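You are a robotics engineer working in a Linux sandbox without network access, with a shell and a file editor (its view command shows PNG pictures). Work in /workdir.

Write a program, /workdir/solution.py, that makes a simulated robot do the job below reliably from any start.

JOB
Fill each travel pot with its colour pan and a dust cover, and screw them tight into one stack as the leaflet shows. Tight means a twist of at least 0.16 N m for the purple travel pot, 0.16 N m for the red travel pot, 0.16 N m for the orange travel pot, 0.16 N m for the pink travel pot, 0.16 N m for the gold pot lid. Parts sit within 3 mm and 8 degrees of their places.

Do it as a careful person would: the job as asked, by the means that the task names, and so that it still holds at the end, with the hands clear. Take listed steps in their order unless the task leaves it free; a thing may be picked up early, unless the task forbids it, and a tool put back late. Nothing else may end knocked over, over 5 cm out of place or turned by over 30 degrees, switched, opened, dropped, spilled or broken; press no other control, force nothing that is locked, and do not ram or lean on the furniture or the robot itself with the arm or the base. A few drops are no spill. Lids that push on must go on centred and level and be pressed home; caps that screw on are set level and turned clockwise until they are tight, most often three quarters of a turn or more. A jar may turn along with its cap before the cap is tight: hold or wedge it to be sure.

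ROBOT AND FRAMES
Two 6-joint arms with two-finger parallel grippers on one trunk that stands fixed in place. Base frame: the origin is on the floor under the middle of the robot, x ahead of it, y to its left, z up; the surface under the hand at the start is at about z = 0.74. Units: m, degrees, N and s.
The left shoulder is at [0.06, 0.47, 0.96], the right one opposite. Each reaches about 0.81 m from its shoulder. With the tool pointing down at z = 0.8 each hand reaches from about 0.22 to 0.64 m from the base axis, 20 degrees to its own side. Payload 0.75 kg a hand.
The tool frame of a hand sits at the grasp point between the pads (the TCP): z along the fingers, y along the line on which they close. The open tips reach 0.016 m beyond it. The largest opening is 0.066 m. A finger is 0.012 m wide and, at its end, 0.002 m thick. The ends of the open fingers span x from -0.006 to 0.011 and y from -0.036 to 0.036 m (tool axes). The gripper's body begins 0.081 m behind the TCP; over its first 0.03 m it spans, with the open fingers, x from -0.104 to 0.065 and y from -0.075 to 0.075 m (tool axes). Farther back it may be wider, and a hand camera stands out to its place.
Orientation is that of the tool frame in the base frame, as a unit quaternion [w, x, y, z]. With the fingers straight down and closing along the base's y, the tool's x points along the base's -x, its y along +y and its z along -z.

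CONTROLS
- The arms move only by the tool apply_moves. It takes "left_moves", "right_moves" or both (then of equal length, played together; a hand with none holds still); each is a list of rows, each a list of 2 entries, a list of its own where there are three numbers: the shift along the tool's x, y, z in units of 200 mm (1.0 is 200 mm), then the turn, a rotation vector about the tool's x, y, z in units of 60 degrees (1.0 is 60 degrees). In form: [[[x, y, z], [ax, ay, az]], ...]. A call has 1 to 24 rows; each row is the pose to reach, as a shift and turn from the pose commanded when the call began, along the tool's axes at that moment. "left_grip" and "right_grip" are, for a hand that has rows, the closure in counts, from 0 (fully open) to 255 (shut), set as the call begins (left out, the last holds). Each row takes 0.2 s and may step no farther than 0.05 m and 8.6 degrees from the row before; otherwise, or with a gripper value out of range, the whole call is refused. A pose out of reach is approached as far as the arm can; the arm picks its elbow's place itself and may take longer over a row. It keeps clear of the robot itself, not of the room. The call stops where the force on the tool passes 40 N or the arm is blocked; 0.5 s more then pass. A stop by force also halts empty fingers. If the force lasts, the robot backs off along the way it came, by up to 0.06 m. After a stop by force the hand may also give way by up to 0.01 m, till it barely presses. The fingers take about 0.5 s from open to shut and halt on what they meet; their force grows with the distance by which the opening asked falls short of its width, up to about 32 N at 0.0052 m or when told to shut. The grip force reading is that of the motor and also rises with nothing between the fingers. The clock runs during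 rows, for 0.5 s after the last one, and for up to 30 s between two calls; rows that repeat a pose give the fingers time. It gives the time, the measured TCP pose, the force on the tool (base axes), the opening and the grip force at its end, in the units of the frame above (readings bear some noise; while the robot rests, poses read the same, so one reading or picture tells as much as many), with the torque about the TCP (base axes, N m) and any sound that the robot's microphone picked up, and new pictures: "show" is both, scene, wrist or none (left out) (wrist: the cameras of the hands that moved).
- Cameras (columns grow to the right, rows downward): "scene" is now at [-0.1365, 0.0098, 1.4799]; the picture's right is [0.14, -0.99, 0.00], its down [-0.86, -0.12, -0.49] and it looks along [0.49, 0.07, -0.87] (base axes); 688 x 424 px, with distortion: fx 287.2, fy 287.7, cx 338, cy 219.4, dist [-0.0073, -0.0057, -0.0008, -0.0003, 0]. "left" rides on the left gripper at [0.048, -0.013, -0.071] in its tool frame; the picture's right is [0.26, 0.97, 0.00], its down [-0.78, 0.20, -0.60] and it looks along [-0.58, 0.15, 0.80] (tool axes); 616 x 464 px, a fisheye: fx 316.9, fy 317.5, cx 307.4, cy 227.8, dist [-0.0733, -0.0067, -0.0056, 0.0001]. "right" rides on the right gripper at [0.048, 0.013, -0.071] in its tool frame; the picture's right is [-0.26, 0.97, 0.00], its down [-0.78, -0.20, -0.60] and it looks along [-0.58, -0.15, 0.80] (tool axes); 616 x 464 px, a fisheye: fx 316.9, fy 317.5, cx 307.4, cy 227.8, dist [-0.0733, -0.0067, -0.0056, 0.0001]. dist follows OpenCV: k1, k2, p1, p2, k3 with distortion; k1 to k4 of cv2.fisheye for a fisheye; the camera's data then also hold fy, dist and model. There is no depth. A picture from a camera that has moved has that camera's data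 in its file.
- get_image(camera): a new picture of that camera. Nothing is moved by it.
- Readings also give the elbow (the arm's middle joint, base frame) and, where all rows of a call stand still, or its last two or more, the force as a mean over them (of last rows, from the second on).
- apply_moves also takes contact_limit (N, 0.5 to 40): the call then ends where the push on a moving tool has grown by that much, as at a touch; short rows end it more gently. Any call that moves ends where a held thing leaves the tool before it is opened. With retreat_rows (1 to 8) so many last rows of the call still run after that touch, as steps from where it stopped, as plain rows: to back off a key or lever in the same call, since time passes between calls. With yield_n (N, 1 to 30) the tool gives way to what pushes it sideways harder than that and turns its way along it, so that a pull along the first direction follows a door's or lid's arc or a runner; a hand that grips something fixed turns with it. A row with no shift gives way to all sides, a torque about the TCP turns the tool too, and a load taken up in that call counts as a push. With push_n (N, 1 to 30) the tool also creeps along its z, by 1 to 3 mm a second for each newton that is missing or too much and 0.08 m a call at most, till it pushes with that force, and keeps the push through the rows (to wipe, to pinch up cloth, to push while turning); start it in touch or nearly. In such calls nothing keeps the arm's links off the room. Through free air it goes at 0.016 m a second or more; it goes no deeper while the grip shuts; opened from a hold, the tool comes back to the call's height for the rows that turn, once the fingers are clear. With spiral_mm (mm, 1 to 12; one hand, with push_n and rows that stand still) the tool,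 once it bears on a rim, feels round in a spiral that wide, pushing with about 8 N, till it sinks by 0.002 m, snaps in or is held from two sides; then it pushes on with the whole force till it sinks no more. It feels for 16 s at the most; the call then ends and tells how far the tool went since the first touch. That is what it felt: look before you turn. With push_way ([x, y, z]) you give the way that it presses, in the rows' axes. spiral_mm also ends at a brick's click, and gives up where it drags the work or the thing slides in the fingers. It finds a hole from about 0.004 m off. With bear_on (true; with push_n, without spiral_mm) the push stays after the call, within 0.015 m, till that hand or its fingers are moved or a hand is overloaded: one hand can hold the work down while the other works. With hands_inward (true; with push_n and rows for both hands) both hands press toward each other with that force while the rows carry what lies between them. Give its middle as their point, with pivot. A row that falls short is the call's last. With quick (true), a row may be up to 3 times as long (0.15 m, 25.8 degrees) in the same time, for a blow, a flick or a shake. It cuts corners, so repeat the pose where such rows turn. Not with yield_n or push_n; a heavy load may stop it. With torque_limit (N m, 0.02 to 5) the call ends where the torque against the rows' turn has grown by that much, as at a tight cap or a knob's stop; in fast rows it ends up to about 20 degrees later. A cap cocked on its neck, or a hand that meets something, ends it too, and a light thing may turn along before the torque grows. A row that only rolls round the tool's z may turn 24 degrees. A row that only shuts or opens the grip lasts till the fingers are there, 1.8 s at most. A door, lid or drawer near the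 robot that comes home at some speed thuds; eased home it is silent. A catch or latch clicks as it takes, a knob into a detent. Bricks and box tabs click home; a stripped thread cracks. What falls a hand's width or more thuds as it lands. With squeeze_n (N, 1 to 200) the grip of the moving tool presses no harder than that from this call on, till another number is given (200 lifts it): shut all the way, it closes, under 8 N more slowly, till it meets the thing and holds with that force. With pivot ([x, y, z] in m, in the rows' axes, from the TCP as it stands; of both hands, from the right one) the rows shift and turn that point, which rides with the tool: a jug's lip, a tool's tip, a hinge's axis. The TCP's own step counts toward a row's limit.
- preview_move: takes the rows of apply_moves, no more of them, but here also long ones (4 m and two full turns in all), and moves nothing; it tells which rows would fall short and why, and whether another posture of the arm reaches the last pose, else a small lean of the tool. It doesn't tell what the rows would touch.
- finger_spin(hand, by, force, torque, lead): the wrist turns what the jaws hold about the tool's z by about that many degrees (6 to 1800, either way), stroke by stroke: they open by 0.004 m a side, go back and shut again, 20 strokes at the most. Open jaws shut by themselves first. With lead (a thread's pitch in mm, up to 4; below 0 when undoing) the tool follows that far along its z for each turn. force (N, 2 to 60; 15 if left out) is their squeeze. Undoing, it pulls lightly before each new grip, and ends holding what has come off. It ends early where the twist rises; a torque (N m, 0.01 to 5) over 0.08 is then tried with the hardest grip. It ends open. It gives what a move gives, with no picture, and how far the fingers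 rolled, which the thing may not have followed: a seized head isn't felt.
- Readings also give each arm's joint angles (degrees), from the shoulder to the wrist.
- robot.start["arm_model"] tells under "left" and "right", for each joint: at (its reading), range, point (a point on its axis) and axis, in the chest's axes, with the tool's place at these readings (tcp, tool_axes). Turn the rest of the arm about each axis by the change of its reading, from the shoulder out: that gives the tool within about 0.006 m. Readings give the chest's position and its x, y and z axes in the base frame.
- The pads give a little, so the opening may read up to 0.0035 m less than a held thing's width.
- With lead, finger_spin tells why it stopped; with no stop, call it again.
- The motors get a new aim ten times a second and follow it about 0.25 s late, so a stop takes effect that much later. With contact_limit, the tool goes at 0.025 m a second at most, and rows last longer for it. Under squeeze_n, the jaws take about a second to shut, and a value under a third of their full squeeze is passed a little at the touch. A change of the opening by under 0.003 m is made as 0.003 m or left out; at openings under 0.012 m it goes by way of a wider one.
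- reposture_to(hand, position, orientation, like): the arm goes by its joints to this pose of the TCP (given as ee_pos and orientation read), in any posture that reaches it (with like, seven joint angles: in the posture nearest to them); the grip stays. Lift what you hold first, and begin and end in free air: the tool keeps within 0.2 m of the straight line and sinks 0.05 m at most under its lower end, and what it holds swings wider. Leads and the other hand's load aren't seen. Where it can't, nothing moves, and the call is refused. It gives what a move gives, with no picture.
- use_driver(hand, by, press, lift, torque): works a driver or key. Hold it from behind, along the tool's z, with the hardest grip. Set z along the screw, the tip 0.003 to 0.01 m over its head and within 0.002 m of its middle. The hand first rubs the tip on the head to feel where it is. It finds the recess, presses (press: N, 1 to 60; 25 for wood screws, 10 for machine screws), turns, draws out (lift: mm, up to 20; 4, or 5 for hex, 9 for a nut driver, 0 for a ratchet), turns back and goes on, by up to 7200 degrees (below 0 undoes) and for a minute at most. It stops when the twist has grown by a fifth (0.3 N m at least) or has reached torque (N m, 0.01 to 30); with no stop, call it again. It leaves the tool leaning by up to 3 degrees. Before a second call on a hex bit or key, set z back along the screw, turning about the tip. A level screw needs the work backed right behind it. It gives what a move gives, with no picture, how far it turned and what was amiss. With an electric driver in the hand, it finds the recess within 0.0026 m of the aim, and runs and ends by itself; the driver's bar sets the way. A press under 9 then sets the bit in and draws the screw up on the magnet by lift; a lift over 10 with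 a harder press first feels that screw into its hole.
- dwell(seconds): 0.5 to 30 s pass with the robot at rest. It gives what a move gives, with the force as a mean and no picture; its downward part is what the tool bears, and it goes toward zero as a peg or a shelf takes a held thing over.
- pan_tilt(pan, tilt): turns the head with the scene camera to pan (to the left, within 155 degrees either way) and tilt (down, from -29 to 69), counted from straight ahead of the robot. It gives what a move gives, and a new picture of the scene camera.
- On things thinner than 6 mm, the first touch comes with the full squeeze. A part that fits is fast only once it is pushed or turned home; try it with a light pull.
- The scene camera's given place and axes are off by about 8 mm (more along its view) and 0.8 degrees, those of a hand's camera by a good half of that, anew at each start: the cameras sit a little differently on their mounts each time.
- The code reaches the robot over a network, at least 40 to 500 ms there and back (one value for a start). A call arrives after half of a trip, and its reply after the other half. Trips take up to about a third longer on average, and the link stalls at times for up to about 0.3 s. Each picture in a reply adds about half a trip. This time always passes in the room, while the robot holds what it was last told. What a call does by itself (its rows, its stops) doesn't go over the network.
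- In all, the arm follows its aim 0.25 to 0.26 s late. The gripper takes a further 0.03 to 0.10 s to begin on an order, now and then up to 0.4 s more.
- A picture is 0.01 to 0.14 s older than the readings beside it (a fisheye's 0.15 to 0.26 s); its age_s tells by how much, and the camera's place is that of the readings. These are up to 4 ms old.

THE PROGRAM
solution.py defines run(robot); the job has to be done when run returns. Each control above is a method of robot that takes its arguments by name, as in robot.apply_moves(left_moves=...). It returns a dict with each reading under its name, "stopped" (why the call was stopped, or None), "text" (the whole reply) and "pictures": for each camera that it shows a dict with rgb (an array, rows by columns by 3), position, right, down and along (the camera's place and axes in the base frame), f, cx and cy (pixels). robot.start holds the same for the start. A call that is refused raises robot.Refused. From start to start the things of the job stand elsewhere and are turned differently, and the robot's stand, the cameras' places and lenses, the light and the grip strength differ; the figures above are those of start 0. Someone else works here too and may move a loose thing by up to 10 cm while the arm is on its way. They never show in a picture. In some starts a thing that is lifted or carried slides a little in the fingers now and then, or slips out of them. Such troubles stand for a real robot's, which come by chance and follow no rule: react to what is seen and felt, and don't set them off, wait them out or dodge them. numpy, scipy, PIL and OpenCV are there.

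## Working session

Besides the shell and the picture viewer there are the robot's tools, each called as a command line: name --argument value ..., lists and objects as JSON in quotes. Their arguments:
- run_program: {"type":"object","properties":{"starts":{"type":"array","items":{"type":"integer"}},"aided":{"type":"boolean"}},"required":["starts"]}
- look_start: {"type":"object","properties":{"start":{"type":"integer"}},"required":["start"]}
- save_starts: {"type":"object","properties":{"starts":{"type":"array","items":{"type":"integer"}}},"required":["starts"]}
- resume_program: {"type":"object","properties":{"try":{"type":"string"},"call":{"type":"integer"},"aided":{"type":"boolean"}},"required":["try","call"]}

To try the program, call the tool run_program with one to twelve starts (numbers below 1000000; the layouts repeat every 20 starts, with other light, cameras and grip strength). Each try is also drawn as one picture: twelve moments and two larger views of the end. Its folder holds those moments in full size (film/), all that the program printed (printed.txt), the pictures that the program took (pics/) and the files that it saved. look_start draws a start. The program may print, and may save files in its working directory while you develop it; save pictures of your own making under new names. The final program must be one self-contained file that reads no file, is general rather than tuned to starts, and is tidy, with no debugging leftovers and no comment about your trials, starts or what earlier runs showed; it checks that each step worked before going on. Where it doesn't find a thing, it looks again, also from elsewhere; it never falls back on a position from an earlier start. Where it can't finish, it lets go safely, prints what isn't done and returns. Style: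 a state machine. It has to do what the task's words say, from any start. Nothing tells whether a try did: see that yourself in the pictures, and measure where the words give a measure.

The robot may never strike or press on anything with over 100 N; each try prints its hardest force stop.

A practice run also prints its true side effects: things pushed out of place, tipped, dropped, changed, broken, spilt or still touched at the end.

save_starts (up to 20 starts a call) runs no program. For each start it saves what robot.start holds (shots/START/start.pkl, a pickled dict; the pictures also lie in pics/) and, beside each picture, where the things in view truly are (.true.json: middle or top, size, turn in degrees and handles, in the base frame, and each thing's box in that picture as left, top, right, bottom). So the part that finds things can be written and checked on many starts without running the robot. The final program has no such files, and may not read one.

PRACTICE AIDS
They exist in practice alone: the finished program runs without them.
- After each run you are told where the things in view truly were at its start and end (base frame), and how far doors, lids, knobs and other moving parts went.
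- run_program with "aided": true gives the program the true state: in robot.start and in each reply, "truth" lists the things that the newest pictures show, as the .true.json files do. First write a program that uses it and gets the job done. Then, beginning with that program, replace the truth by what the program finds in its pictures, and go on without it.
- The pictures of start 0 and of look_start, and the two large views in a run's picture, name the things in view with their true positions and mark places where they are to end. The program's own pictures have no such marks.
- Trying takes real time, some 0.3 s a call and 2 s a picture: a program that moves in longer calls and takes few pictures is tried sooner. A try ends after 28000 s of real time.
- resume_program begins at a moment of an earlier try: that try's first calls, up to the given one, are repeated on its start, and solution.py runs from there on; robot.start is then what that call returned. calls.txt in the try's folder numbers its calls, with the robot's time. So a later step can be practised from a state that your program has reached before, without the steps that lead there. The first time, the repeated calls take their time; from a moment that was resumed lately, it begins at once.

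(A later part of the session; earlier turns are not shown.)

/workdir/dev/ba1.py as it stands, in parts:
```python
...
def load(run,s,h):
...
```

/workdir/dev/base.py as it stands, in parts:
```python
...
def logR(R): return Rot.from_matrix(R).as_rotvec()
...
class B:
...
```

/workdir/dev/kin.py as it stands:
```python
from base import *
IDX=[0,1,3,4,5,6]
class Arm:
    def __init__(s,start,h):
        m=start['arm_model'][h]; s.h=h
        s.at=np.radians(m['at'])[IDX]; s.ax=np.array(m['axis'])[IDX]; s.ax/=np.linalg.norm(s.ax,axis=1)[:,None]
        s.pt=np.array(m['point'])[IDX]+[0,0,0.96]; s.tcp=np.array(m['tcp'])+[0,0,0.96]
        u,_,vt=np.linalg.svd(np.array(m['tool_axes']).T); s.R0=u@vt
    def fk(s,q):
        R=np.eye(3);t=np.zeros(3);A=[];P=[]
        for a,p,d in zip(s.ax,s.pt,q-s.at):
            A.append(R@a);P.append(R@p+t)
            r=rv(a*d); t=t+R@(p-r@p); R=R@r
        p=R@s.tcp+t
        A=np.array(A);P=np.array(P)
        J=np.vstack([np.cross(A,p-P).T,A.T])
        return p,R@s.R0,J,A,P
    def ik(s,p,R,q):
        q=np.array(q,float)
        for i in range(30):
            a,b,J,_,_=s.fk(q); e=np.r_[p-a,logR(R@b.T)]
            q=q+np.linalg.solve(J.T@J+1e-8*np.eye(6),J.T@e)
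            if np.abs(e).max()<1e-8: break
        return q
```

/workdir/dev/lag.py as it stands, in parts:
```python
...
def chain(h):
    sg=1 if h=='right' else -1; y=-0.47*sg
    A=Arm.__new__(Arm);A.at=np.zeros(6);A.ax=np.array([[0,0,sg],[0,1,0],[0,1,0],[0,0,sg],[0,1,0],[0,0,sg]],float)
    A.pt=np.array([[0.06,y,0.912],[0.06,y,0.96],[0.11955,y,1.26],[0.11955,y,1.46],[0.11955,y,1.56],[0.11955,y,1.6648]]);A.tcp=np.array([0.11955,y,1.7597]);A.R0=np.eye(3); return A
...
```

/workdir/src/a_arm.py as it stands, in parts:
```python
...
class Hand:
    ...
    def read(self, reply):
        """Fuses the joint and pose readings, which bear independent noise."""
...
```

View /workdir/view/a.png

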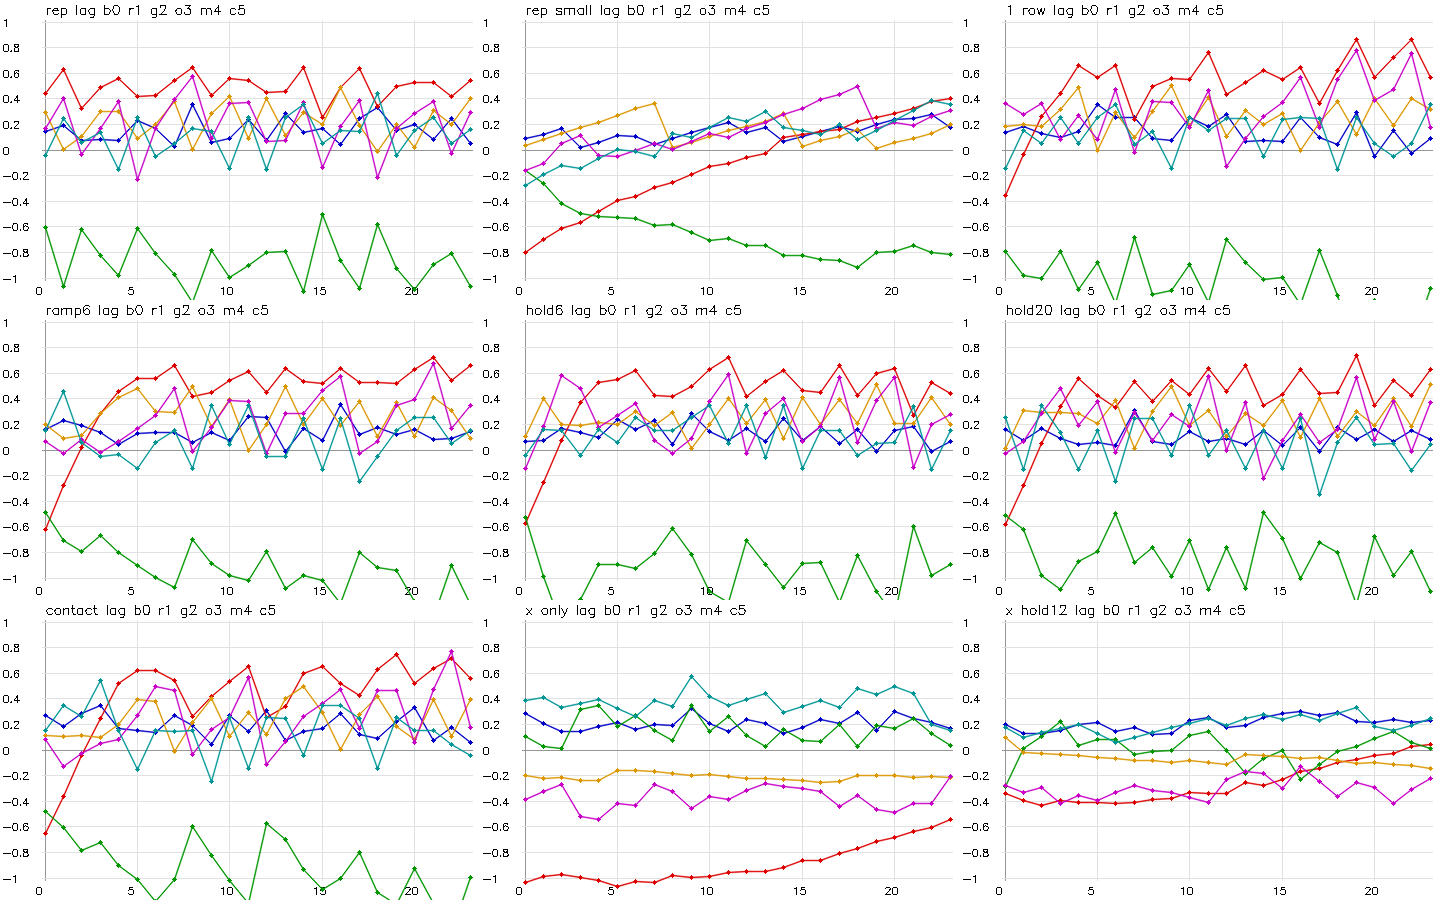

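```bash
cd /workdir; cat > dev/a12.py <<'EOF'
import pickle,sys,glob,numpy as np
sys.path.insert(0,'dev')
from kin import *
exec(open('dev/lag.py').read().split('D=[]')[0])
A=chain('right')
L=pickle.load(open('runs/015_start1/log.pkl','rb'))
np.set_printoptions(precision=2,suppress=True,linewidth=200,floatmode='fixed',sign=' ')
for name in ('rep','hold6','x only'):
    X=[x for x in L if x[0]==name][3:]; lag=np.mean([x[1]-x[2] for x in X],0); E=[]
    for _,a,q in X:
        p,R,_,_,_=A.fk(a); p2,R2,_,_,_=A.fk(q+lag); E.append(np.r_[(p2-p)*1000,np.degrees(logR(R2@R.T))])
        if name=='rep': print(p*1000,logR(R)*100,Rot.from_matrix(R).as_euler('xyz',degrees=True),'|',E[-1])
    E=np.array(E); print(name,'sd',E.std(0),'ac',[round(np.corrcoef(E[1:,k],E[:-1,k])[0,1],2) for k in range(6)])
EOF
python3 dev/a12.py
```

```text
[ 396.50 -165.30  910.57] [-105.55  295.65    3.45] [ 178.85    0.54 -140.71] | [-0.06  0.43  0.29 -0.02 -0.07  0.12]
[ 394.98 -162.14  910.67] [ 104.75 -295.83   -3.97] [ 178.58    0.32 -141.01] | [-0.17  0.48  0.05  0.05 -0.15 -0.16]
[ 393.43 -158.99  910.78] [ 103.81 -295.59   -4.47] [ 178.30    0.09 -141.30] | [-0.00 -0.16  0.72 -0.05  0.26  0.02]
[ 391.85 -155.84  910.89] [ 102.88 -295.34   -4.95] [ 178.03   -0.15 -141.59] | [ 0.16  0.21 -0.14  0.01  0.04 -0.19]
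[ 390.23 -152.71  910.99] [ 101.95 -295.08   -5.43] [ 177.76   -0.39 -141.87] | [-0.18  0.56 -0.06  0.00 -0.21  0.10]
[ 388.59 -149.59  911.11] [ 101.04 -294.81   -5.90] [ 177.49   -0.63 -142.15] | [ 0.51 -0.68 -0.29  0.30 -0.02 -0.24]
[ 386.91 -146.47  911.22] [ 100.13 -294.53   -6.35] [ 177.23   -0.88 -142.43] | [-0.40  0.50 -0.10 -0.09  0.02  0.15]
[ 385.20 -143.37  911.33] [  99.23 -294.24   -6.80] [ 176.97   -1.14 -142.70] | [ 0.09 -0.04 -0.10 -0.06 -0.20 -0.15]
[ 383.46 -140.27  911.45] [  98.33 -293.93   -7.23] [ 176.72   -1.40 -142.97] | [ 0.54  0.28  0.30  0.24 -0.06  0.00]
[ 381.69 -137.19  911.57] [  97.45 -293.62   -7.65] [ 176.46   -1.66 -143.23] | [-0.13  0.03  0.03 -0.19 -0.04 -0.13]
[ 379.89 -134.13  911.69] [  96.57 -293.30   -8.06] [ 176.22   -1.93 -143.49] | [ 0.46 -0.38  0.18  0.04  0.13 -0.02]
[ 378.06 -131.07  911.81] [  95.70 -292.97   -8.46] [ 175.97   -2.20 -143.74] | [-0.25 -0.30  0.12  0.05 -0.13  0.26]
[ 376.19 -128.03  911.94] [  94.84 -292.63   -8.85] [ 175.73   -2.48 -143.99] | [ 0.33  0.47 -0.05 -0.11  0.17 -0.06]
[ 374.30 -125.00  912.07] [  93.99 -292.27   -9.22] [ 175.49   -2.77 -144.24] | [-0.06  0.06  0.01 -0.16 -0.18  0.22]
[ 372.38 -121.98  912.20] [  93.15 -291.91   -9.58] [ 175.26   -3.05 -144.48] | [ 0.28 -0.53  0.19  0.12 -0.07 -0.08]
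[ 370.42 -118.98  912.33] [  92.32 -291.55   -9.94] [ 175.03   -3.34 -144.72] | [ 0.43 -0.39  0.34  0.01  0.35  0.12]
[ 368.44 -116.00  912.47] [  91.49 -291.17  -10.28] [ 174.81   -3.64 -144.95] | [-0.33 -0.07 -0.13 -0.04  0.07 -0.16]
[ 366.43 -113.03  912.61] [  90.67 -290.78  -10.61] [ 174.59   -3.94 -145.18] | [-0.74 -0.20 -0.66  0.08  0.20 -0.07]
[ 364.39 -110.07  912.75] [  89.86 -290.39  -10.92] [ 174.37   -4.25 -145.40] | [ 0.11  0.68  0.12  0.11 -0.20  0.21]
[ 362.32 -107.13  912.89] [  89.06 -289.99  -11.22] [ 174.16   -4.55 -145.62] | [ 0.16 -0.72 -0.22 -0.14  0.18 -0.14]
[ 360.22 -104.21  913.04] [  88.27 -289.57  -11.52] [ 173.95   -4.87 -145.84] | [-0.60 -0.23 -0.54 -0.13 -0.10  0.18]
rep sd [ 0.35  0.41  0.30  0.12  0.16  0.15] ac [np.float64(-0.26), np.float64(-0.22), np.float64(0.08), np.float64(-0.29), np.float64(-0.29), np.float64(-0.59)]
hold6 sd [ 0.39  0.32  0.64  0.11  0.15  0.13] ac [np.float64(0.22), np.float64(-0.29), np.float64(0.21), np.float64(-0.1), np.float64(-0.39), np.float64(-0.67)]
x only sd [ 0.34  0.41  1.10  0.11  0.09  0.07] ac [np.float64(0.01), np.float64(-0.32), np.float64(0.8), np.float64(0.73), np.float64(0.77), np.float64(0.46)]
```

```bash
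cd /workdir && ls && ls dev src runs && cat src/a_arm.py
```

```text
dev
pics
runs
shots
solution.py
src
start0
view
dev:
a1.py
a10.py
a11.py
a12.py
a2.py
a9.py
a9b.py
ba1.pkl
ba1.py
ba2.pkl
ba2.py
ba3.py
base.py
cam.py
e1.py
e10.py
e11.py
e12.py
e2.py
e3.py
e4.py
e5.py
e6.py
e7.py
e8.py
e9.py
fing.pkl
fing.py
kin.py
lag.py
lag2.py
lag3.py
leaf.py
overview.py
plot.py
sheet.py

runs:
002_start1
003_start0
004_start0
004_start5
005_start1
006_start1
007_start1
008_start1
009_start1
009_start10
009_start11
009_start14
009_start15
009_start19
009_start2
009_start3
009_start4
009_start7
010_start1
011_start1
011_start2
011_start3
011_start4
012_start1
012_start2
013_start1
014_start1
015_start1

src:
a_arm.py
import cv2
import numpy as np

DEG = np.pi / 180
UP = np.array([0.0, 0.0, 1.0])
DOWNWARD = np.diag([-1.0, 1.0, -1.0])
JOINTS = [0, 1, 3, 4, 5, 6]


def rot(vector):
    return cv2.Rodrigues(np.asarray(vector, float))[0]


def rotvec(matrix):
    v = 0.5 * np.array([matrix[2, 1] - matrix[1, 2], matrix[0, 2] - matrix[2, 0], matrix[1, 0] - matrix[0, 1]])
    s, c = np.linalg.norm(v), 0.5 * (np.trace(matrix) - 1)
    if c < -0.99:
        return cv2.Rodrigues(matrix)[0].ravel()
    return v if s < 1e-9 else v * np.arctan2(s, c) / s


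def from_quaternion(q):
    v = np.asarray(q[1:], float)
    s = np.linalg.norm(v)
    return rot(v * 2 * np.arctan2(s, q[0]) / max(s, 1e-12))


def to_quaternion(matrix):
    v = rotvec(matrix)
    angle = np.linalg.norm(v)
    return [float(np.cos(angle / 2))] + (v * np.sin(angle / 2) / max(angle, 1e-12)).tolist()


def nearest_rotation(matrix):
    u, _, vt = np.linalg.svd(matrix)
    return u @ vt


def cross(a, b):
    return a[..., [1, 2, 0]] * b[..., [2, 0, 1]] - a[..., [2, 0, 1]] * b[..., [1, 2, 0]]


class Trouble(Exception):
    pass


class Hand:
    """One arm. A stance is [x, y, z, swing, tilt]: the true place of the TCP, the turn about the vertical
    counted from the line out of the shoulder, and the outward lean about the closing axis, in degrees."""

    def __init__(self, robot, name):
        self.robot, self.name = robot, name
        start = robot.start
        model = start["arm_model"][name]
        chest = np.array(start["chest position"])
        self.zero = np.array(model["at"])[JOINTS] * DEG
        self.limits = np.array(model["range"])[JOINTS] * DEG
        axes = np.array(model["axis"])[JOINTS]
        self.axes = axes / np.linalg.norm(axes, axis=1, keepdims=True)
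        self.points = np.array(model["point"])[JOINTS] + chest
        self.tcp = np.array(model["tcp"]) + chest
        self.tool = nearest_rotation(np.array(model["tool_axes"]).T)
        self.shoulder = self.points[1]
        self.side = np.sign(self.shoulder[1])
        self.error = np.zeros(15)
        self.play = np.zeros((6, 2))
        self.play_cov = np.tile(np.diag([0.15, 0.06]) ** 2 * DEG ** 2, (6, 1, 1))
        self.read(start)
        self.aim = self.q + self.band(self.q)[0] / 2
        self.trace = []

    def chain(self, q):
        turn, shift = np.eye(3), np.zeros(3)
        axes, points = np.empty((6, 3)), np.empty((6, 3))
        for j, angle in enumerate(q - self.zero):
            axes[j], points[j] = turn @ self.axes[j], turn @ self.points[j] + shift
            turn = turn @ rot(self.axes[j] * angle)
            shift = points[j] - turn @ self.points[j]
        return turn @ self.tcp + shift, turn @ self.tool, axes, points

    def solve(self, position, turn, q):
        for _ in range(25):
            p, r, axes, points = self.chain(q)
            miss = np.r_[position - p, 0.2 * rotvec(turn @ r.T)]
            if np.abs(miss).max() < 2e-6:
                return q
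            jac = np.hstack([cross(axes, p - points), 0.2 * axes]).T
            step = np.linalg.solve(jac.T @ jac + 1e-7 * np.eye(6), jac.T @ miss)
            q = q + step * min(1.0, 0.35 / np.abs(step).max())
        raise Trouble("out of reach")

    def read(self, reply):
        """Fuses the joint and pose readings, which bear independent noise."""
        self.reply = reply
        q = np.array(reply[self.name + "_joint angles"])[JOINTS] * DEG
        p, r, axes, points = self.chain(q)
        seen = from_quaternion(reply[self.name + "_orientation"])
        miss = np.r_[(reply[self.name + "_ee_pos"] - p) / 2e-4, rotvec(seen @ r.T) / 2e-3]
        jac = np.hstack([cross(axes, p - points) / 2e-4, axes / 2e-3]).T
        self.q = q + np.linalg.solve(jac.T @ jac + np.eye(6) / 6e-4 ** 2, jac.T @ miss)
        self.width = reply[self.name + "_gripper_width"]

    def pose(self, q=None):
        p, r, _, _ = self.chain((self.q if q is None else q) + self.error[:6])
        return p + self.error[6:9], r

    def bearing(self, place):
        return np.arctan2(place[1] - self.shoulder[1], place[0] - self.shoulder[0])

    def attitude(self, stance):
        return rot(UP * (self.bearing(stance) + stance[3] * DEG)) @ rot([0, -stance[4] * DEG, 0]) @ DOWNWARD

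    def stance(self):
        p, r = self.pose()
        swing = (np.arctan2(-r[0, 1], r[1, 1]) - self.bearing(p)) / DEG
        expected = self.side * self.q[5] / DEG
        swing = expected + (swing - expected + 180) % 360 - 180
        return np.r_[p, swing, np.arctan2(-r[2, 0], -r[2, 2]) / DEG]

    def joints(self, stance, near):
        q = self.solve(stance[:3] - self.error[6:9], self.attitude(stance), near + self.error[:6]) - self.error[:6]
        if (q < self.limits[:, 0] + 2 * DEG).any() or (q > self.limits[:, 1] - 2 * DEG).any():
            raise Trouble("a joint is at its end")
        return q

    def band(self, q):
        """Middle and half width of the dead band of each joint (aim minus angle); both grow with its load."""
        p, r, axes, points = self.chain(q)
        masses = np.array([1.4, 1.0, 1.1])
        centres = np.array([(points[1] + points[2]) / 2, (points[2] + points[4]) / 2, p - 0.125 * r[:, 2]])
        load = [masses[k:] @ cross(centres[k:] - points[j], -UP) @ axes[j] for k, j in enumerate((1, 2, 4))]
        middle = np.array([0, -1.12 * load[0], -0.9 * load[1], 0, -1.0 * load[2], 0])
        half = np.array([0.18, 0.12 + 0.72 * abs(load[0]), abs(load[1]), 0.17, 0.26, 0.18])
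        return middle * DEG + self.play[:, 0], half * DEG + self.play[:, 1]

    def learn_play(self, miss, way):
        for j in range(6):
            self.play_cov[j] += np.diag([0.03, 0.004]) ** 2 * DEG ** 2
            if way[j] and abs(miss[j]) < 1.0 * DEG:
                row = np.array([1.0, way[j]])
                gain = self.play_cov[j] @ row / (row @ self.play_cov[j] @ row + (0.05 * DEG) ** 2)
                self.play[j] += gain * miss[j]
                self.play_cov[j] -= np.outer(gain, row @ self.play_cov[j])

    def send(self, aims, **options):
        """Plays joint aims as rows, in as many calls as they need."""
        poses = [self.chain(self.aim)[:2]]
        steps = []
        for aim in aims:
            (p0, r0), (p1, r1) = poses[-1], self.chain(aim)[:2]
            count = int(max(np.linalg.norm(p1 - p0) / 0.045, np.linalg.norm(rotvec(r0.T @ r1)) / (8.0 * DEG))) + 1
            last = steps[-1] if steps else self.aim
            for k in range(1, count + 1):
                steps.append(last + (aim - last) * k / count)
                poses.append(self.chain(steps[-1])[:2])
        show = options.pop("show", None)
        calls = -(-len(steps) // 24)
        for batch in np.array_split(np.arange(len(steps)), calls):
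            p0, r0 = poses[batch[0]]
            rows = [[(r0.T @ (p - p0) / 0.2).tolist(), (rotvec(r0.T @ r) / (60 * DEG)).tolist()]
                    for p, r in poses[batch[0] + 1:batch[-1] + 2]]
            if show and batch[-1] == len(steps) - 1:
                options["show"] = show
            reply = self.robot.apply_moves(**{self.name + "_moves": rows}, **options)
            self.read(reply)
            self.aim = steps[batch[-1]]
            if reply["stopped"] or "out of reach" in reply["text"]:
                self.aim = self.q.copy()
                self.play_cov[:, 0, 0] += (0.2 * DEG) ** 2
                raise Trouble(reply["stopped"] or "out of reach")
        return reply

    def follow(self, path, hold=2, **options):
        """Leads each joint by its dead band along a joint path, then leaves it in the middle of the band."""
        aims, at, way, aim = [], self.q.copy(), np.zeros(6), self.aim
        for q in path:
            middle, half = self.band(q)
            moves = np.abs(q - at) > 0.025 * DEG
            way = np.where(moves, np.sign(q - at), way)
            at = np.where(moves, q, at)
            aim = at + middle + way * half
            aims.append(aim)
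        begin = self.q
        reply = self.send(aims + [aim] * hold + [at + middle], **options)
        self.trace.append((at - begin, at - self.q, way))
        self.learn_play(at - self.q, way * (np.abs(self.q - begin) > 0.05 * DEG))
        return reply

    def line(self, begin, end, speed, q):
        """Joint path along a straight line of stances that starts and ends gently."""
        span = end - begin
        length = max(np.linalg.norm(span[:3]), (abs(span[3]) + abs(span[4])) * speed / 28)
        count = int(np.ceil(max(length / speed / 0.2 * 1.4, 16 * np.sqrt(length), 1)))
        path = []
        for t in np.arange(1, count + 1) / count:
            q = self.joints(begin + span * t * t * (3 - 2 * t), q)
            path.append(q)
        return path

    def go(self, *stances, speed=0.15, **options):
        path, here = [], self.stance()
        for stance in stances:
            path += self.line(here, np.asarray(stance, float), speed, path[-1] if path else self.q)
            here = np.asarray(stance, float)
        return self.follow(path, **options)

    def settle(self, stance, tolerance=3e-4, tries=4):
        for _ in range(tries):
            if np.linalg.norm(self.pose()[0] - stance[:3]) < tolerance:
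                return
            self.go(stance)

    def swing_to(self, stance):
        """A free move by the joints, which also makes the commanded pose known exactly."""
        stance = np.asarray(stance, float)
        p, r = stance[:3] - self.error[6:9], self.attitude(stance)
        reach = np.linalg.norm(p - 0.2 * r[:, 2] - self.shoulder)
        bend = 130 - 60 * np.clip((reach - 0.33) / 0.25, 0, 1)
        lean = -20 + 60 * np.clip((reach - 0.33) / 0.25, 0, 1)
        guess = np.array([-self.side * self.bearing(p) / DEG, lean, bend, 0, 180 - stance[4] - lean - bend - 25 * (stance[4] > 60),
                          self.side * stance[3]]) * DEG
        q = self.joints(stance, guess)
        aim = q + self.band(q)[0]
        p, r, _, _ = self.chain(aim)
        like = np.insert(aim / DEG, 2, 0.0).tolist()
        reply = self.robot.reposture_to(hand=self.name, position=p.tolist(), orientation=to_quaternion(r), like=like)
        self.read(reply)
        self.aim = aim
        if reply["stopped"]:
            self.aim = self.q.copy()
            raise Trouble(reply["stopped"])
```

```bash
cd /workdir && cat dev/e12.py && cat dev/a12.py && ls runs/015*
```

```text
import pickle,time
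def run(robot):
    h=Hand(robot,'right'); log=[]
    Hand(robot,'left').swing_to([0.25,0.4,1.02,0,0])
    D=np.array([0.3,0.3,-0.5,0.3,0.4,0.5])*DEG
    for name in ('rep','rep small','1 row','ramp6','hold6','hold20','contact','x only','x hold12'):
        h.swing_to([0.40,-0.18,0.90,0,0]); robot.dwell(seconds=2); t0=h.reply['clock']
        p,R,_,_=h.chain(h.aim); a=h.aim
        for k in range(24):
            a=h.aim+D*(0.15 if 'small' in name else 1)
            if name.startswith('rep'):
                p,R,_,_=h.chain(a); h.read(robot.reposture_to(hand='right',position=p.tolist(),orientation=to_quaternion(R),like=np.insert(a/DEG,2,0).tolist())); h.aim=a
                h.read(robot.dwell(seconds=0.5))
            elif name=='1 row': h.send([a])
            elif name=='ramp6': h.send([h.aim+D*i/6 for i in range(1,7)])
            elif name=='hold6': h.send([a]*6)
            elif name=='hold20': h.send([a]*20)
            elif name=='contact': h.send([a],contact_limit=30)
            else:
                t=np.array([1,2.5,1.5])/1000; p=p+R@t; a=h.solve(p,R,h.aim); h.aim=a
                h.read(robot.apply_moves(right_moves=[[(t/0.2).tolist(),[0,0,0]]]*(12 if 'hold' in name else 1)))
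            log.append((name,a,h.q))
        print(name,h.reply['clock']-t0)
    pickle.dump(log,open('log.pkl','wb'))
import pickle,sys,glob,numpy as np
sys.path.insert(0,'dev')
from kin import *
exec(open('dev/lag.py').read().split('D=[]')[0])
A=chain('right')
L=pickle.load(open('runs/015_start1/log.pkl','rb'))
np.set_printoptions(precision=2,suppress=True,linewidth=200,floatmode='fixed',sign=' ')
for name in ('rep','hold6','x only'):
    X=[x for x in L if x[0]==name][3:]; lag=np.mean([x[1]-x[2] for x in X],0); E=[]
    for _,a,q in X:
        p,R,_,_,_=A.fk(a); p2,R2,_,_,_=A.fk(q+lag); E.append(np.r_[(p2-p)*1000,np.degrees(logR(R2@R.T))])
        if name=='rep': print(p*1000,logR(R)*100,Rot.from_matrix(R).as_euler('xyz',degrees=True),'|',E[-1])
    E=np.array(E); print(name,'sd',E.std(0),'ac',[round(np.corrcoef(E[1:,k],E[:-1,k])[0,1],2) for k in range(6)])
calls.txt
film
film.png
log.pkl
pics
printed.txt
solution.py
```

```bash
cd /workdir && python3 dev/a12.py; cat dev/kin.py; head -c 1500 runs/015_start1/calls.txt; sed -n 60,70p runs/015_start1/calls.txt
```

```text
[ 396.50 -165.30  910.57] [-105.55  295.65    3.45] [ 178.85    0.54 -140.71] | [-0.06  0.43  0.29 -0.02 -0.07  0.12]
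[ 394.98 -162.14  910.67] [ 104.75 -295.83   -3.97] [ 178.58    0.32 -141.01] | [-0.17  0.48  0.05  0.05 -0.15 -0.16]
[ 393.43 -158.99  910.78] [ 103.81 -295.59   -4.47] [ 178.30    0.09 -141.30] | [-0.00 -0.16  0.72 -0.05  0.26  0.02]
[ 391.85 -155.84  910.89] [ 102.88 -295.34   -4.95] [ 178.03   -0.15 -141.59] | [ 0.16  0.21 -0.14  0.01  0.04 -0.19]
[ 390.23 -152.71  910.99] [ 101.95 -295.08   -5.43] [ 177.76   -0.39 -141.87] | [-0.18  0.56 -0.06  0.00 -0.21  0.10]
[ 388.59 -149.59  911.11] [ 101.04 -294.81   -5.90] [ 177.49   -0.63 -142.15] | [ 0.51 -0.68 -0.29  0.30 -0.02 -0.24]
[ 386.91 -146.47  911.22] [ 100.13 -294.53   -6.35] [ 177.23   -0.88 -142.43] | [-0.40  0.50 -0.10 -0.09  0.02  0.15]
[ 385.20 -143.37  911.33] [  99.23 -294.24   -6.80] [ 176.97   -1.14 -142.70] | [ 0.09 -0.04 -0.10 -0.06 -0.20 -0.15]
[ 383.46 -140.27  911.45] [  98.33 -293.93   -7.23] [ 176.72   -1.40 -142.97] | [ 0.54  0.28  0.30  0.24 -0.06  0.00]
[ 381.69 -137.19  911.57] [  97.45 -293.62   -7.65] [ 176.46   -1.66 -143.23] | [-0.13  0.03  0.03 -0.19 -0.04 -0.13]
[ 379.89 -134.13  911.69] [  96.57 -293.30   -8.06] [ 176.22   -1.93 -143.49] | [ 0.46 -0.38  0.18  0.04  0.13 -0.02]
[ 378.06 -131.07  911.81] [  95.70 -292.97   -8.46] [ 175.97   -2.20 -143.74] | [-0.25 -0.30  0.12  0.05 -0.13  0.26]
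[ 376.19 -128.03  911.94] [  94.84 -292.63   -8.85] [ 175.73   -2.48 -143.99] | [ 0.33  0.47 -0.05 -0.11  0.17 -0.06]
[ 374.30 -125.00  912.07] [  93.99 -292.27   -9.22] [ 175.49   -2.77 -144.24] | [-0.06  0.06  0.01 -0.16 -0.18  0.22]
[ 372.38 -121.98  912.20] [  93.15 -291.91   -9.58] [ 175.26   -3.05 -144.48] | [ 0.28 -0.53  0.19  0.12 -0.07 -0.08]
[ 370.42 -118.98  912.33] [  92.32 -291.55   -9.94] [ 175.03   -3.34 -144.72] | [ 0.43 -0.39  0.34  0.01  0.35  0.12]
[ 368.44 -116.00  912.47] [  91.49 -291.17  -10.28] [ 174.81   -3.64 -144.95] | [-0.33 -0.07 -0.13 -0.04  0.07 -0.16]
[ 366.43 -113.03  912.61] [  90.67 -290.78  -10.61] [ 174.59   -3.94 -145.18] | [-0.74 -0.20 -0.66  0.08  0.20 -0.07]
[ 364.39 -110.07  912.75] [  89.86 -290.39  -10.92] [ 174.37   -4.25 -145.40] | [ 0.11  0.68  0.12  0.11 -0.20  0.21]
[ 362.32 -107.13  912.89] [  89.06 -289.99  -11.22] [ 174.16   -4.55 -145.62] | [ 0.16 -0.72 -0.22 -0.14  0.18 -0.14]
[ 360.22 -104.21  913.04] [  88.27 -289.57  -11.52] [ 173.95   -4.87 -145.84] | [-0.60 -0.23 -0.54 -0.13 -0.10  0.18]
rep sd [ 0.35  0.41  0.30  0.12  0.16  0.15] ac [np.float64(-0.26), np.float64(-0.22), np.float64(0.08), np.float64(-0.29), np.float64(-0.29), np.float64(-0.59)]
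hold6 sd [ 0.39  0.32  0.64  0.11  0.15  0.13] ac [np.float64(0.22), np.float64(-0.29), np.float64(0.21), np.float64(-0.1), np.float64(-0.39), np.float64(-0.67)]
x only sd [ 0.34  0.41  1.10  0.11  0.09  0.07] ac [np.float64(0.01), np.float64(-0.32), np.float64(0.8), np.float64(0.73), np.float64(0.77), np.float64(0.46)]
from base import *
IDX=[0,1,3,4,5,6]
class Arm:
    def __init__(s,start,h):
        m=start['arm_model'][h]; s.h=h
        s.at=np.radians(m['at'])[IDX]; s.ax=np.array(m['axis'])[IDX]; s.ax/=np.linalg.norm(s.ax,axis=1)[:,None]
        s.pt=np.array(m['point'])[IDX]+[0,0,0.96]; s.tcp=np.array(m['tcp'])+[0,0,0.96]
        u,_,vt=np.linalg.svd(np.array(m['tool_axes']).T); s.R0=u@vt
    def fk(s,q):
        R=np.eye(3);t=np.zeros(3);A=[];P=[]
        for a,p,d in zip(s.ax,s.pt,q-s.at):
            A.append(R@a);P.append(R@p+t)
            r=rv(a*d); t=t+R@(p-r@p); R=R@r
        p=R@s.tcp+t
        A=np.array(A);P=np.array(P)
        J=np.vstack([np.cross(A,p-P).T,A.T])
        return p,R@s.R0,J,A,P
    def ik(s,p,R,q):
        q=np.array(q,float)
        for i in range(30):
            a,b,J,_,_=s.fk(q); e=np.r_[p-a,logR(R@b.T)]
            q=q+np.linalg.solve(J.T@J+1e-8*np.eye(6),J.T@e)
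            if np.abs(e).max()<1e-8: break
        return q
1 2.3 s reposture_to
2 3.6 s reposture_to
3 6.2 s dwell
4 7.0 s reposture_to
5 8.1 s dwell
6 8.9 s reposture_to
7 10.0 s dwell
8 10.8 s reposture_to
9 12.0 s dwell
10 12.8 s reposture_to
11 13.9 s dwell
12 14.7 s reposture_to
13 15.8 s dwell
14 16.6 s reposture_to
15 17.8 s dwell
16 18.6 s reposture_to
17 19.7 s dwell
18 20.5 s reposture_to
19 21.6 s dwell
20 22.4 s reposture_to
21 23.6 s dwell
22 24.4 s reposture_to
23 25.5 s dwell
24 26.3 s reposture_to
25 27.4 s dwell
26 28.2 s reposture_to
27 29.3 s dwell
28 30.2 s reposture_to
29 31.3 s dwell
30 32.1 s reposture_to
31 33.2 s dwell
32 34.0 s reposture_to
33 35.1 s dwell
34 36.0 s reposture_to
35 37.1 s dwell
36 37.9 s reposture_to
37 39.0 s dwell
38 39.8 s reposture_to
39 40.9 s dwell
40 41.8 s reposture_to
41 42.9 s dwell
42 43.7 s reposture_to
43 44.8 s dwell
44 45.6 s reposture_to
45 46.7 s dwell
46 47.5 s reposture_to
47 48.6 s dwell
48 49.5 s reposture_to
49 50.6 s dwell
50 51.4 s reposture_to
51 52.5 s dwell
52 53.5 s reposture_to
53 56.2 s dwell
54 57.0 s reposture_to
55 58.1 s dwell
56 58.9 s reposture_to
57 60.0 s dwell
58 60.8 s reposture_to
59 61.9 s dwell
60 62.7 s reposture_to
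61 63.9 s dwell
62 64.7 s reposture_to
63 65.8 s dwell
64 66.6 s reposture_to
65 67.7 s dwell
66 68.5 s reposture_to
67 69.6 s dwell
68 70.4 s reposture_to
69 71.5 s dwell
70 72.3 s reposture_to
71 73.5 s dwell
72 74.3 s reposture_to
73 75.4 s dwell
74 76.2 s reposture_to
75 77.3 s dwell
76 78.1 s reposture_to
77 79.2 s dwell
78 80.0 s 60 62.7 s reposture_to
61 63.9 s dwell
62 64.7 s reposture_to
63 65.8 s dwell
64 66.6 s reposture_to
65 67.7 s dwell
66 68.5 s reposture_to
67 69.6 s dwell
68 70.4 s reposture_to
69 71.5 s dwell
70 72.3 s reposture_to
```

```bash
cd /workdir && cat > dev/a13.py <<'EOF'
import pickle,sys,glob,numpy as np
sys.path.insert(0,'dev')
from kin import *
exec(open('dev/lag.py').read().split('D=[]')[0])
A=chain('right')
L=pickle.load(open('runs/015_start1/log.pkl','rb'))
np.set_printoptions(precision=2,suppress=True,linewidth=200,floatmode='fixed',sign=' ')
def rnd(x,s): return np.round(np.asarray(x)/s)*s
H={}
for s in (0.25,0.4,0.5,0.573,0.6,0.7,1.0):
    for seq in ('xyz','zyx','ZXZ'):
        H['eul',seq,s]=lambda R,s=s,seq=seq: Rot.from_euler(seq,rnd(Rot.from_matrix(R).as_euler(seq,degrees=True),s),degrees=True).as_matrix()
    H['rv',s]=lambda R,s=s: Rot.from_rotvec(rnd(Rot.from_matrix(R).as_rotvec(),np.radians(s))).as_matrix()
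for s in (0.002,0.004,0.005,0.01):
    H['q',s]=lambda R,s=s: Rot.from_quat(rnd(Rot.from_matrix(R).as_quat(),s)).as_matrix()
    def f(R,s=s):
        u,_,vt=np.linalg.svd(rnd(R,s)); return u@vt
    H['m',s]=f
for name in sorted(set(x[0] for x in L)):
    X=[x for x in L if x[0]==name][3:]; lag=np.mean([x[1]-x[2] for x in X],0); E=[];P=[];RR=[]
    for _,a,q in X:
        p,R,_,_,_=A.fk(a); p2,R2,_,_,_=A.fk(q+lag); E.append(np.r_[(p2-p)*1000,np.degrees(logR(R2@R.T))]);P.append(p*1000);RR.append(R)
    E=np.array(E);P=np.array(P)
    t=np.linspace(-1,1,len(E));B=np.c_[t*0+1,t,t*t]; det=lambda Y:Y-B@np.linalg.lstsq(B,Y,rcond=None)[0]
    E=det(E)
    print(name,'sd',E.std(0))
    out=[]
    for s in (0.5,0.8,1.0,1.2,1.25,1.5,2):
        out.append((s,det(E[:,:3]-(rnd(P,s)-P)).std(0)))
    print('   pos',sorted(out,key=lambda o:(o[1]**2).sum())[:2])
    out=[]
    for k,f in H.items():
        D=np.array([np.degrees(logR(f(R)@R.T)) for R in RR]); out.append((k,det(E[:,3:]-D).std(0)))
    print('   rot',sorted(out,key=lambda o:(o[1]**2).sum())[:2])
EOF
python3 dev/a13.py
```

```text
1 row sd [ 0.35  0.50  0.50  0.12  0.15  0.15]
   pos [(1.5, array([ 0.46,  0.49,  0.37])), (0.5, array([ 0.39,  0.50,  0.47]))]
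   rot [(('eul', 'zyx', 0.25), array([ 0.13,  0.14,  0.15])), (('m', 0.002), array([ 0.12,  0.15,  0.16]))]
contact sd [ 0.34  0.35  0.39  0.14  0.15  0.15]
   pos [(0.5, array([ 0.37,  0.32,  0.37])), (0.8, array([ 0.36,  0.41,  0.43]))]
   rot [(('m', 0.004), array([ 0.13,  0.15,  0.15])), (('m', 0.002), array([ 0.14,  0.15,  0.16]))]
hold20 sd [ 0.37  0.36  0.49  0.12  0.14  0.14]
   pos [(0.5, array([ 0.42,  0.41,  0.48])), (0.8, array([ 0.41,  0.41,  0.51]))]
   rot [(('m', 0.002), array([ 0.12,  0.14,  0.14])), (('m', 0.004), array([ 0.13,  0.13,  0.15]))]
hold6 sd [ 0.33  0.31  0.56  0.11  0.15  0.13]
   pos [(0.5, array([ 0.33,  0.30,  0.56])), (0.8, array([ 0.43,  0.35,  0.60]))]
   rot [(('eul', 'zyx', 0.25), array([ 0.12,  0.14,  0.13])), (('m', 0.002), array([ 0.11,  0.15,  0.14]))]
ramp6 sd [ 0.40  0.32  0.33  0.13  0.14  0.14]
   pos [(0.5, array([ 0.40,  0.35,  0.34])), (0.8, array([ 0.43,  0.41,  0.45]))]
   rot [(('m', 0.002), array([ 0.12,  0.14,  0.14])), (('rv', 0.25), array([ 0.15,  0.14,  0.14]))]
rep sd [ 0.32  0.38  0.27  0.12  0.16  0.15]
   pos [(0.5, array([ 0.31,  0.41,  0.27])), (1.0, array([ 0.40,  0.37,  0.37]))]
   rot [(('m', 0.004), array([ 0.12,  0.15,  0.15])), (('m', 0.002), array([ 0.12,  0.16,  0.15]))]
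rep small sd [ 0.25  0.34  0.22  0.07  0.07  0.08]
   pos [(0.5, array([ 0.27,  0.34,  0.18])), (0.8, array([ 0.30,  0.41,  0.22]))]
   rot [(('m', 0.002), array([ 0.07,  0.07,  0.09])), (('eul', 'xyz', 0.25), array([ 0.09,  0.08,  0.10]))]
x hold12 sd [ 0.30  0.37  0.41  0.04  0.04  0.05]
   pos [(0.8, array([ 0.29,  0.45,  0.35])), (0.5, array([ 0.30,  0.37,  0.46]))]
   rot [(('eul', 'zyx', 1.0), array([ 0.04,  0.04,  0.05])), (('eul', 'xyz', 1.0), array([ 0.04,  0.04,  0.05]))]
x only sd [ 0.34  0.38  0.43  0.05  0.04  0.06]
   pos [(0.5, array([ 0.38,  0.38,  0.47])), (0.8, array([ 0.44,  0.46,  0.43]))]
   rot [(('eul', 'ZXZ', 1.0), array([ 0.05,  0.04,  0.06])), (('eul', 'ZXZ', 0.6), array([ 0.05,  0.04,  0.06]))]
```

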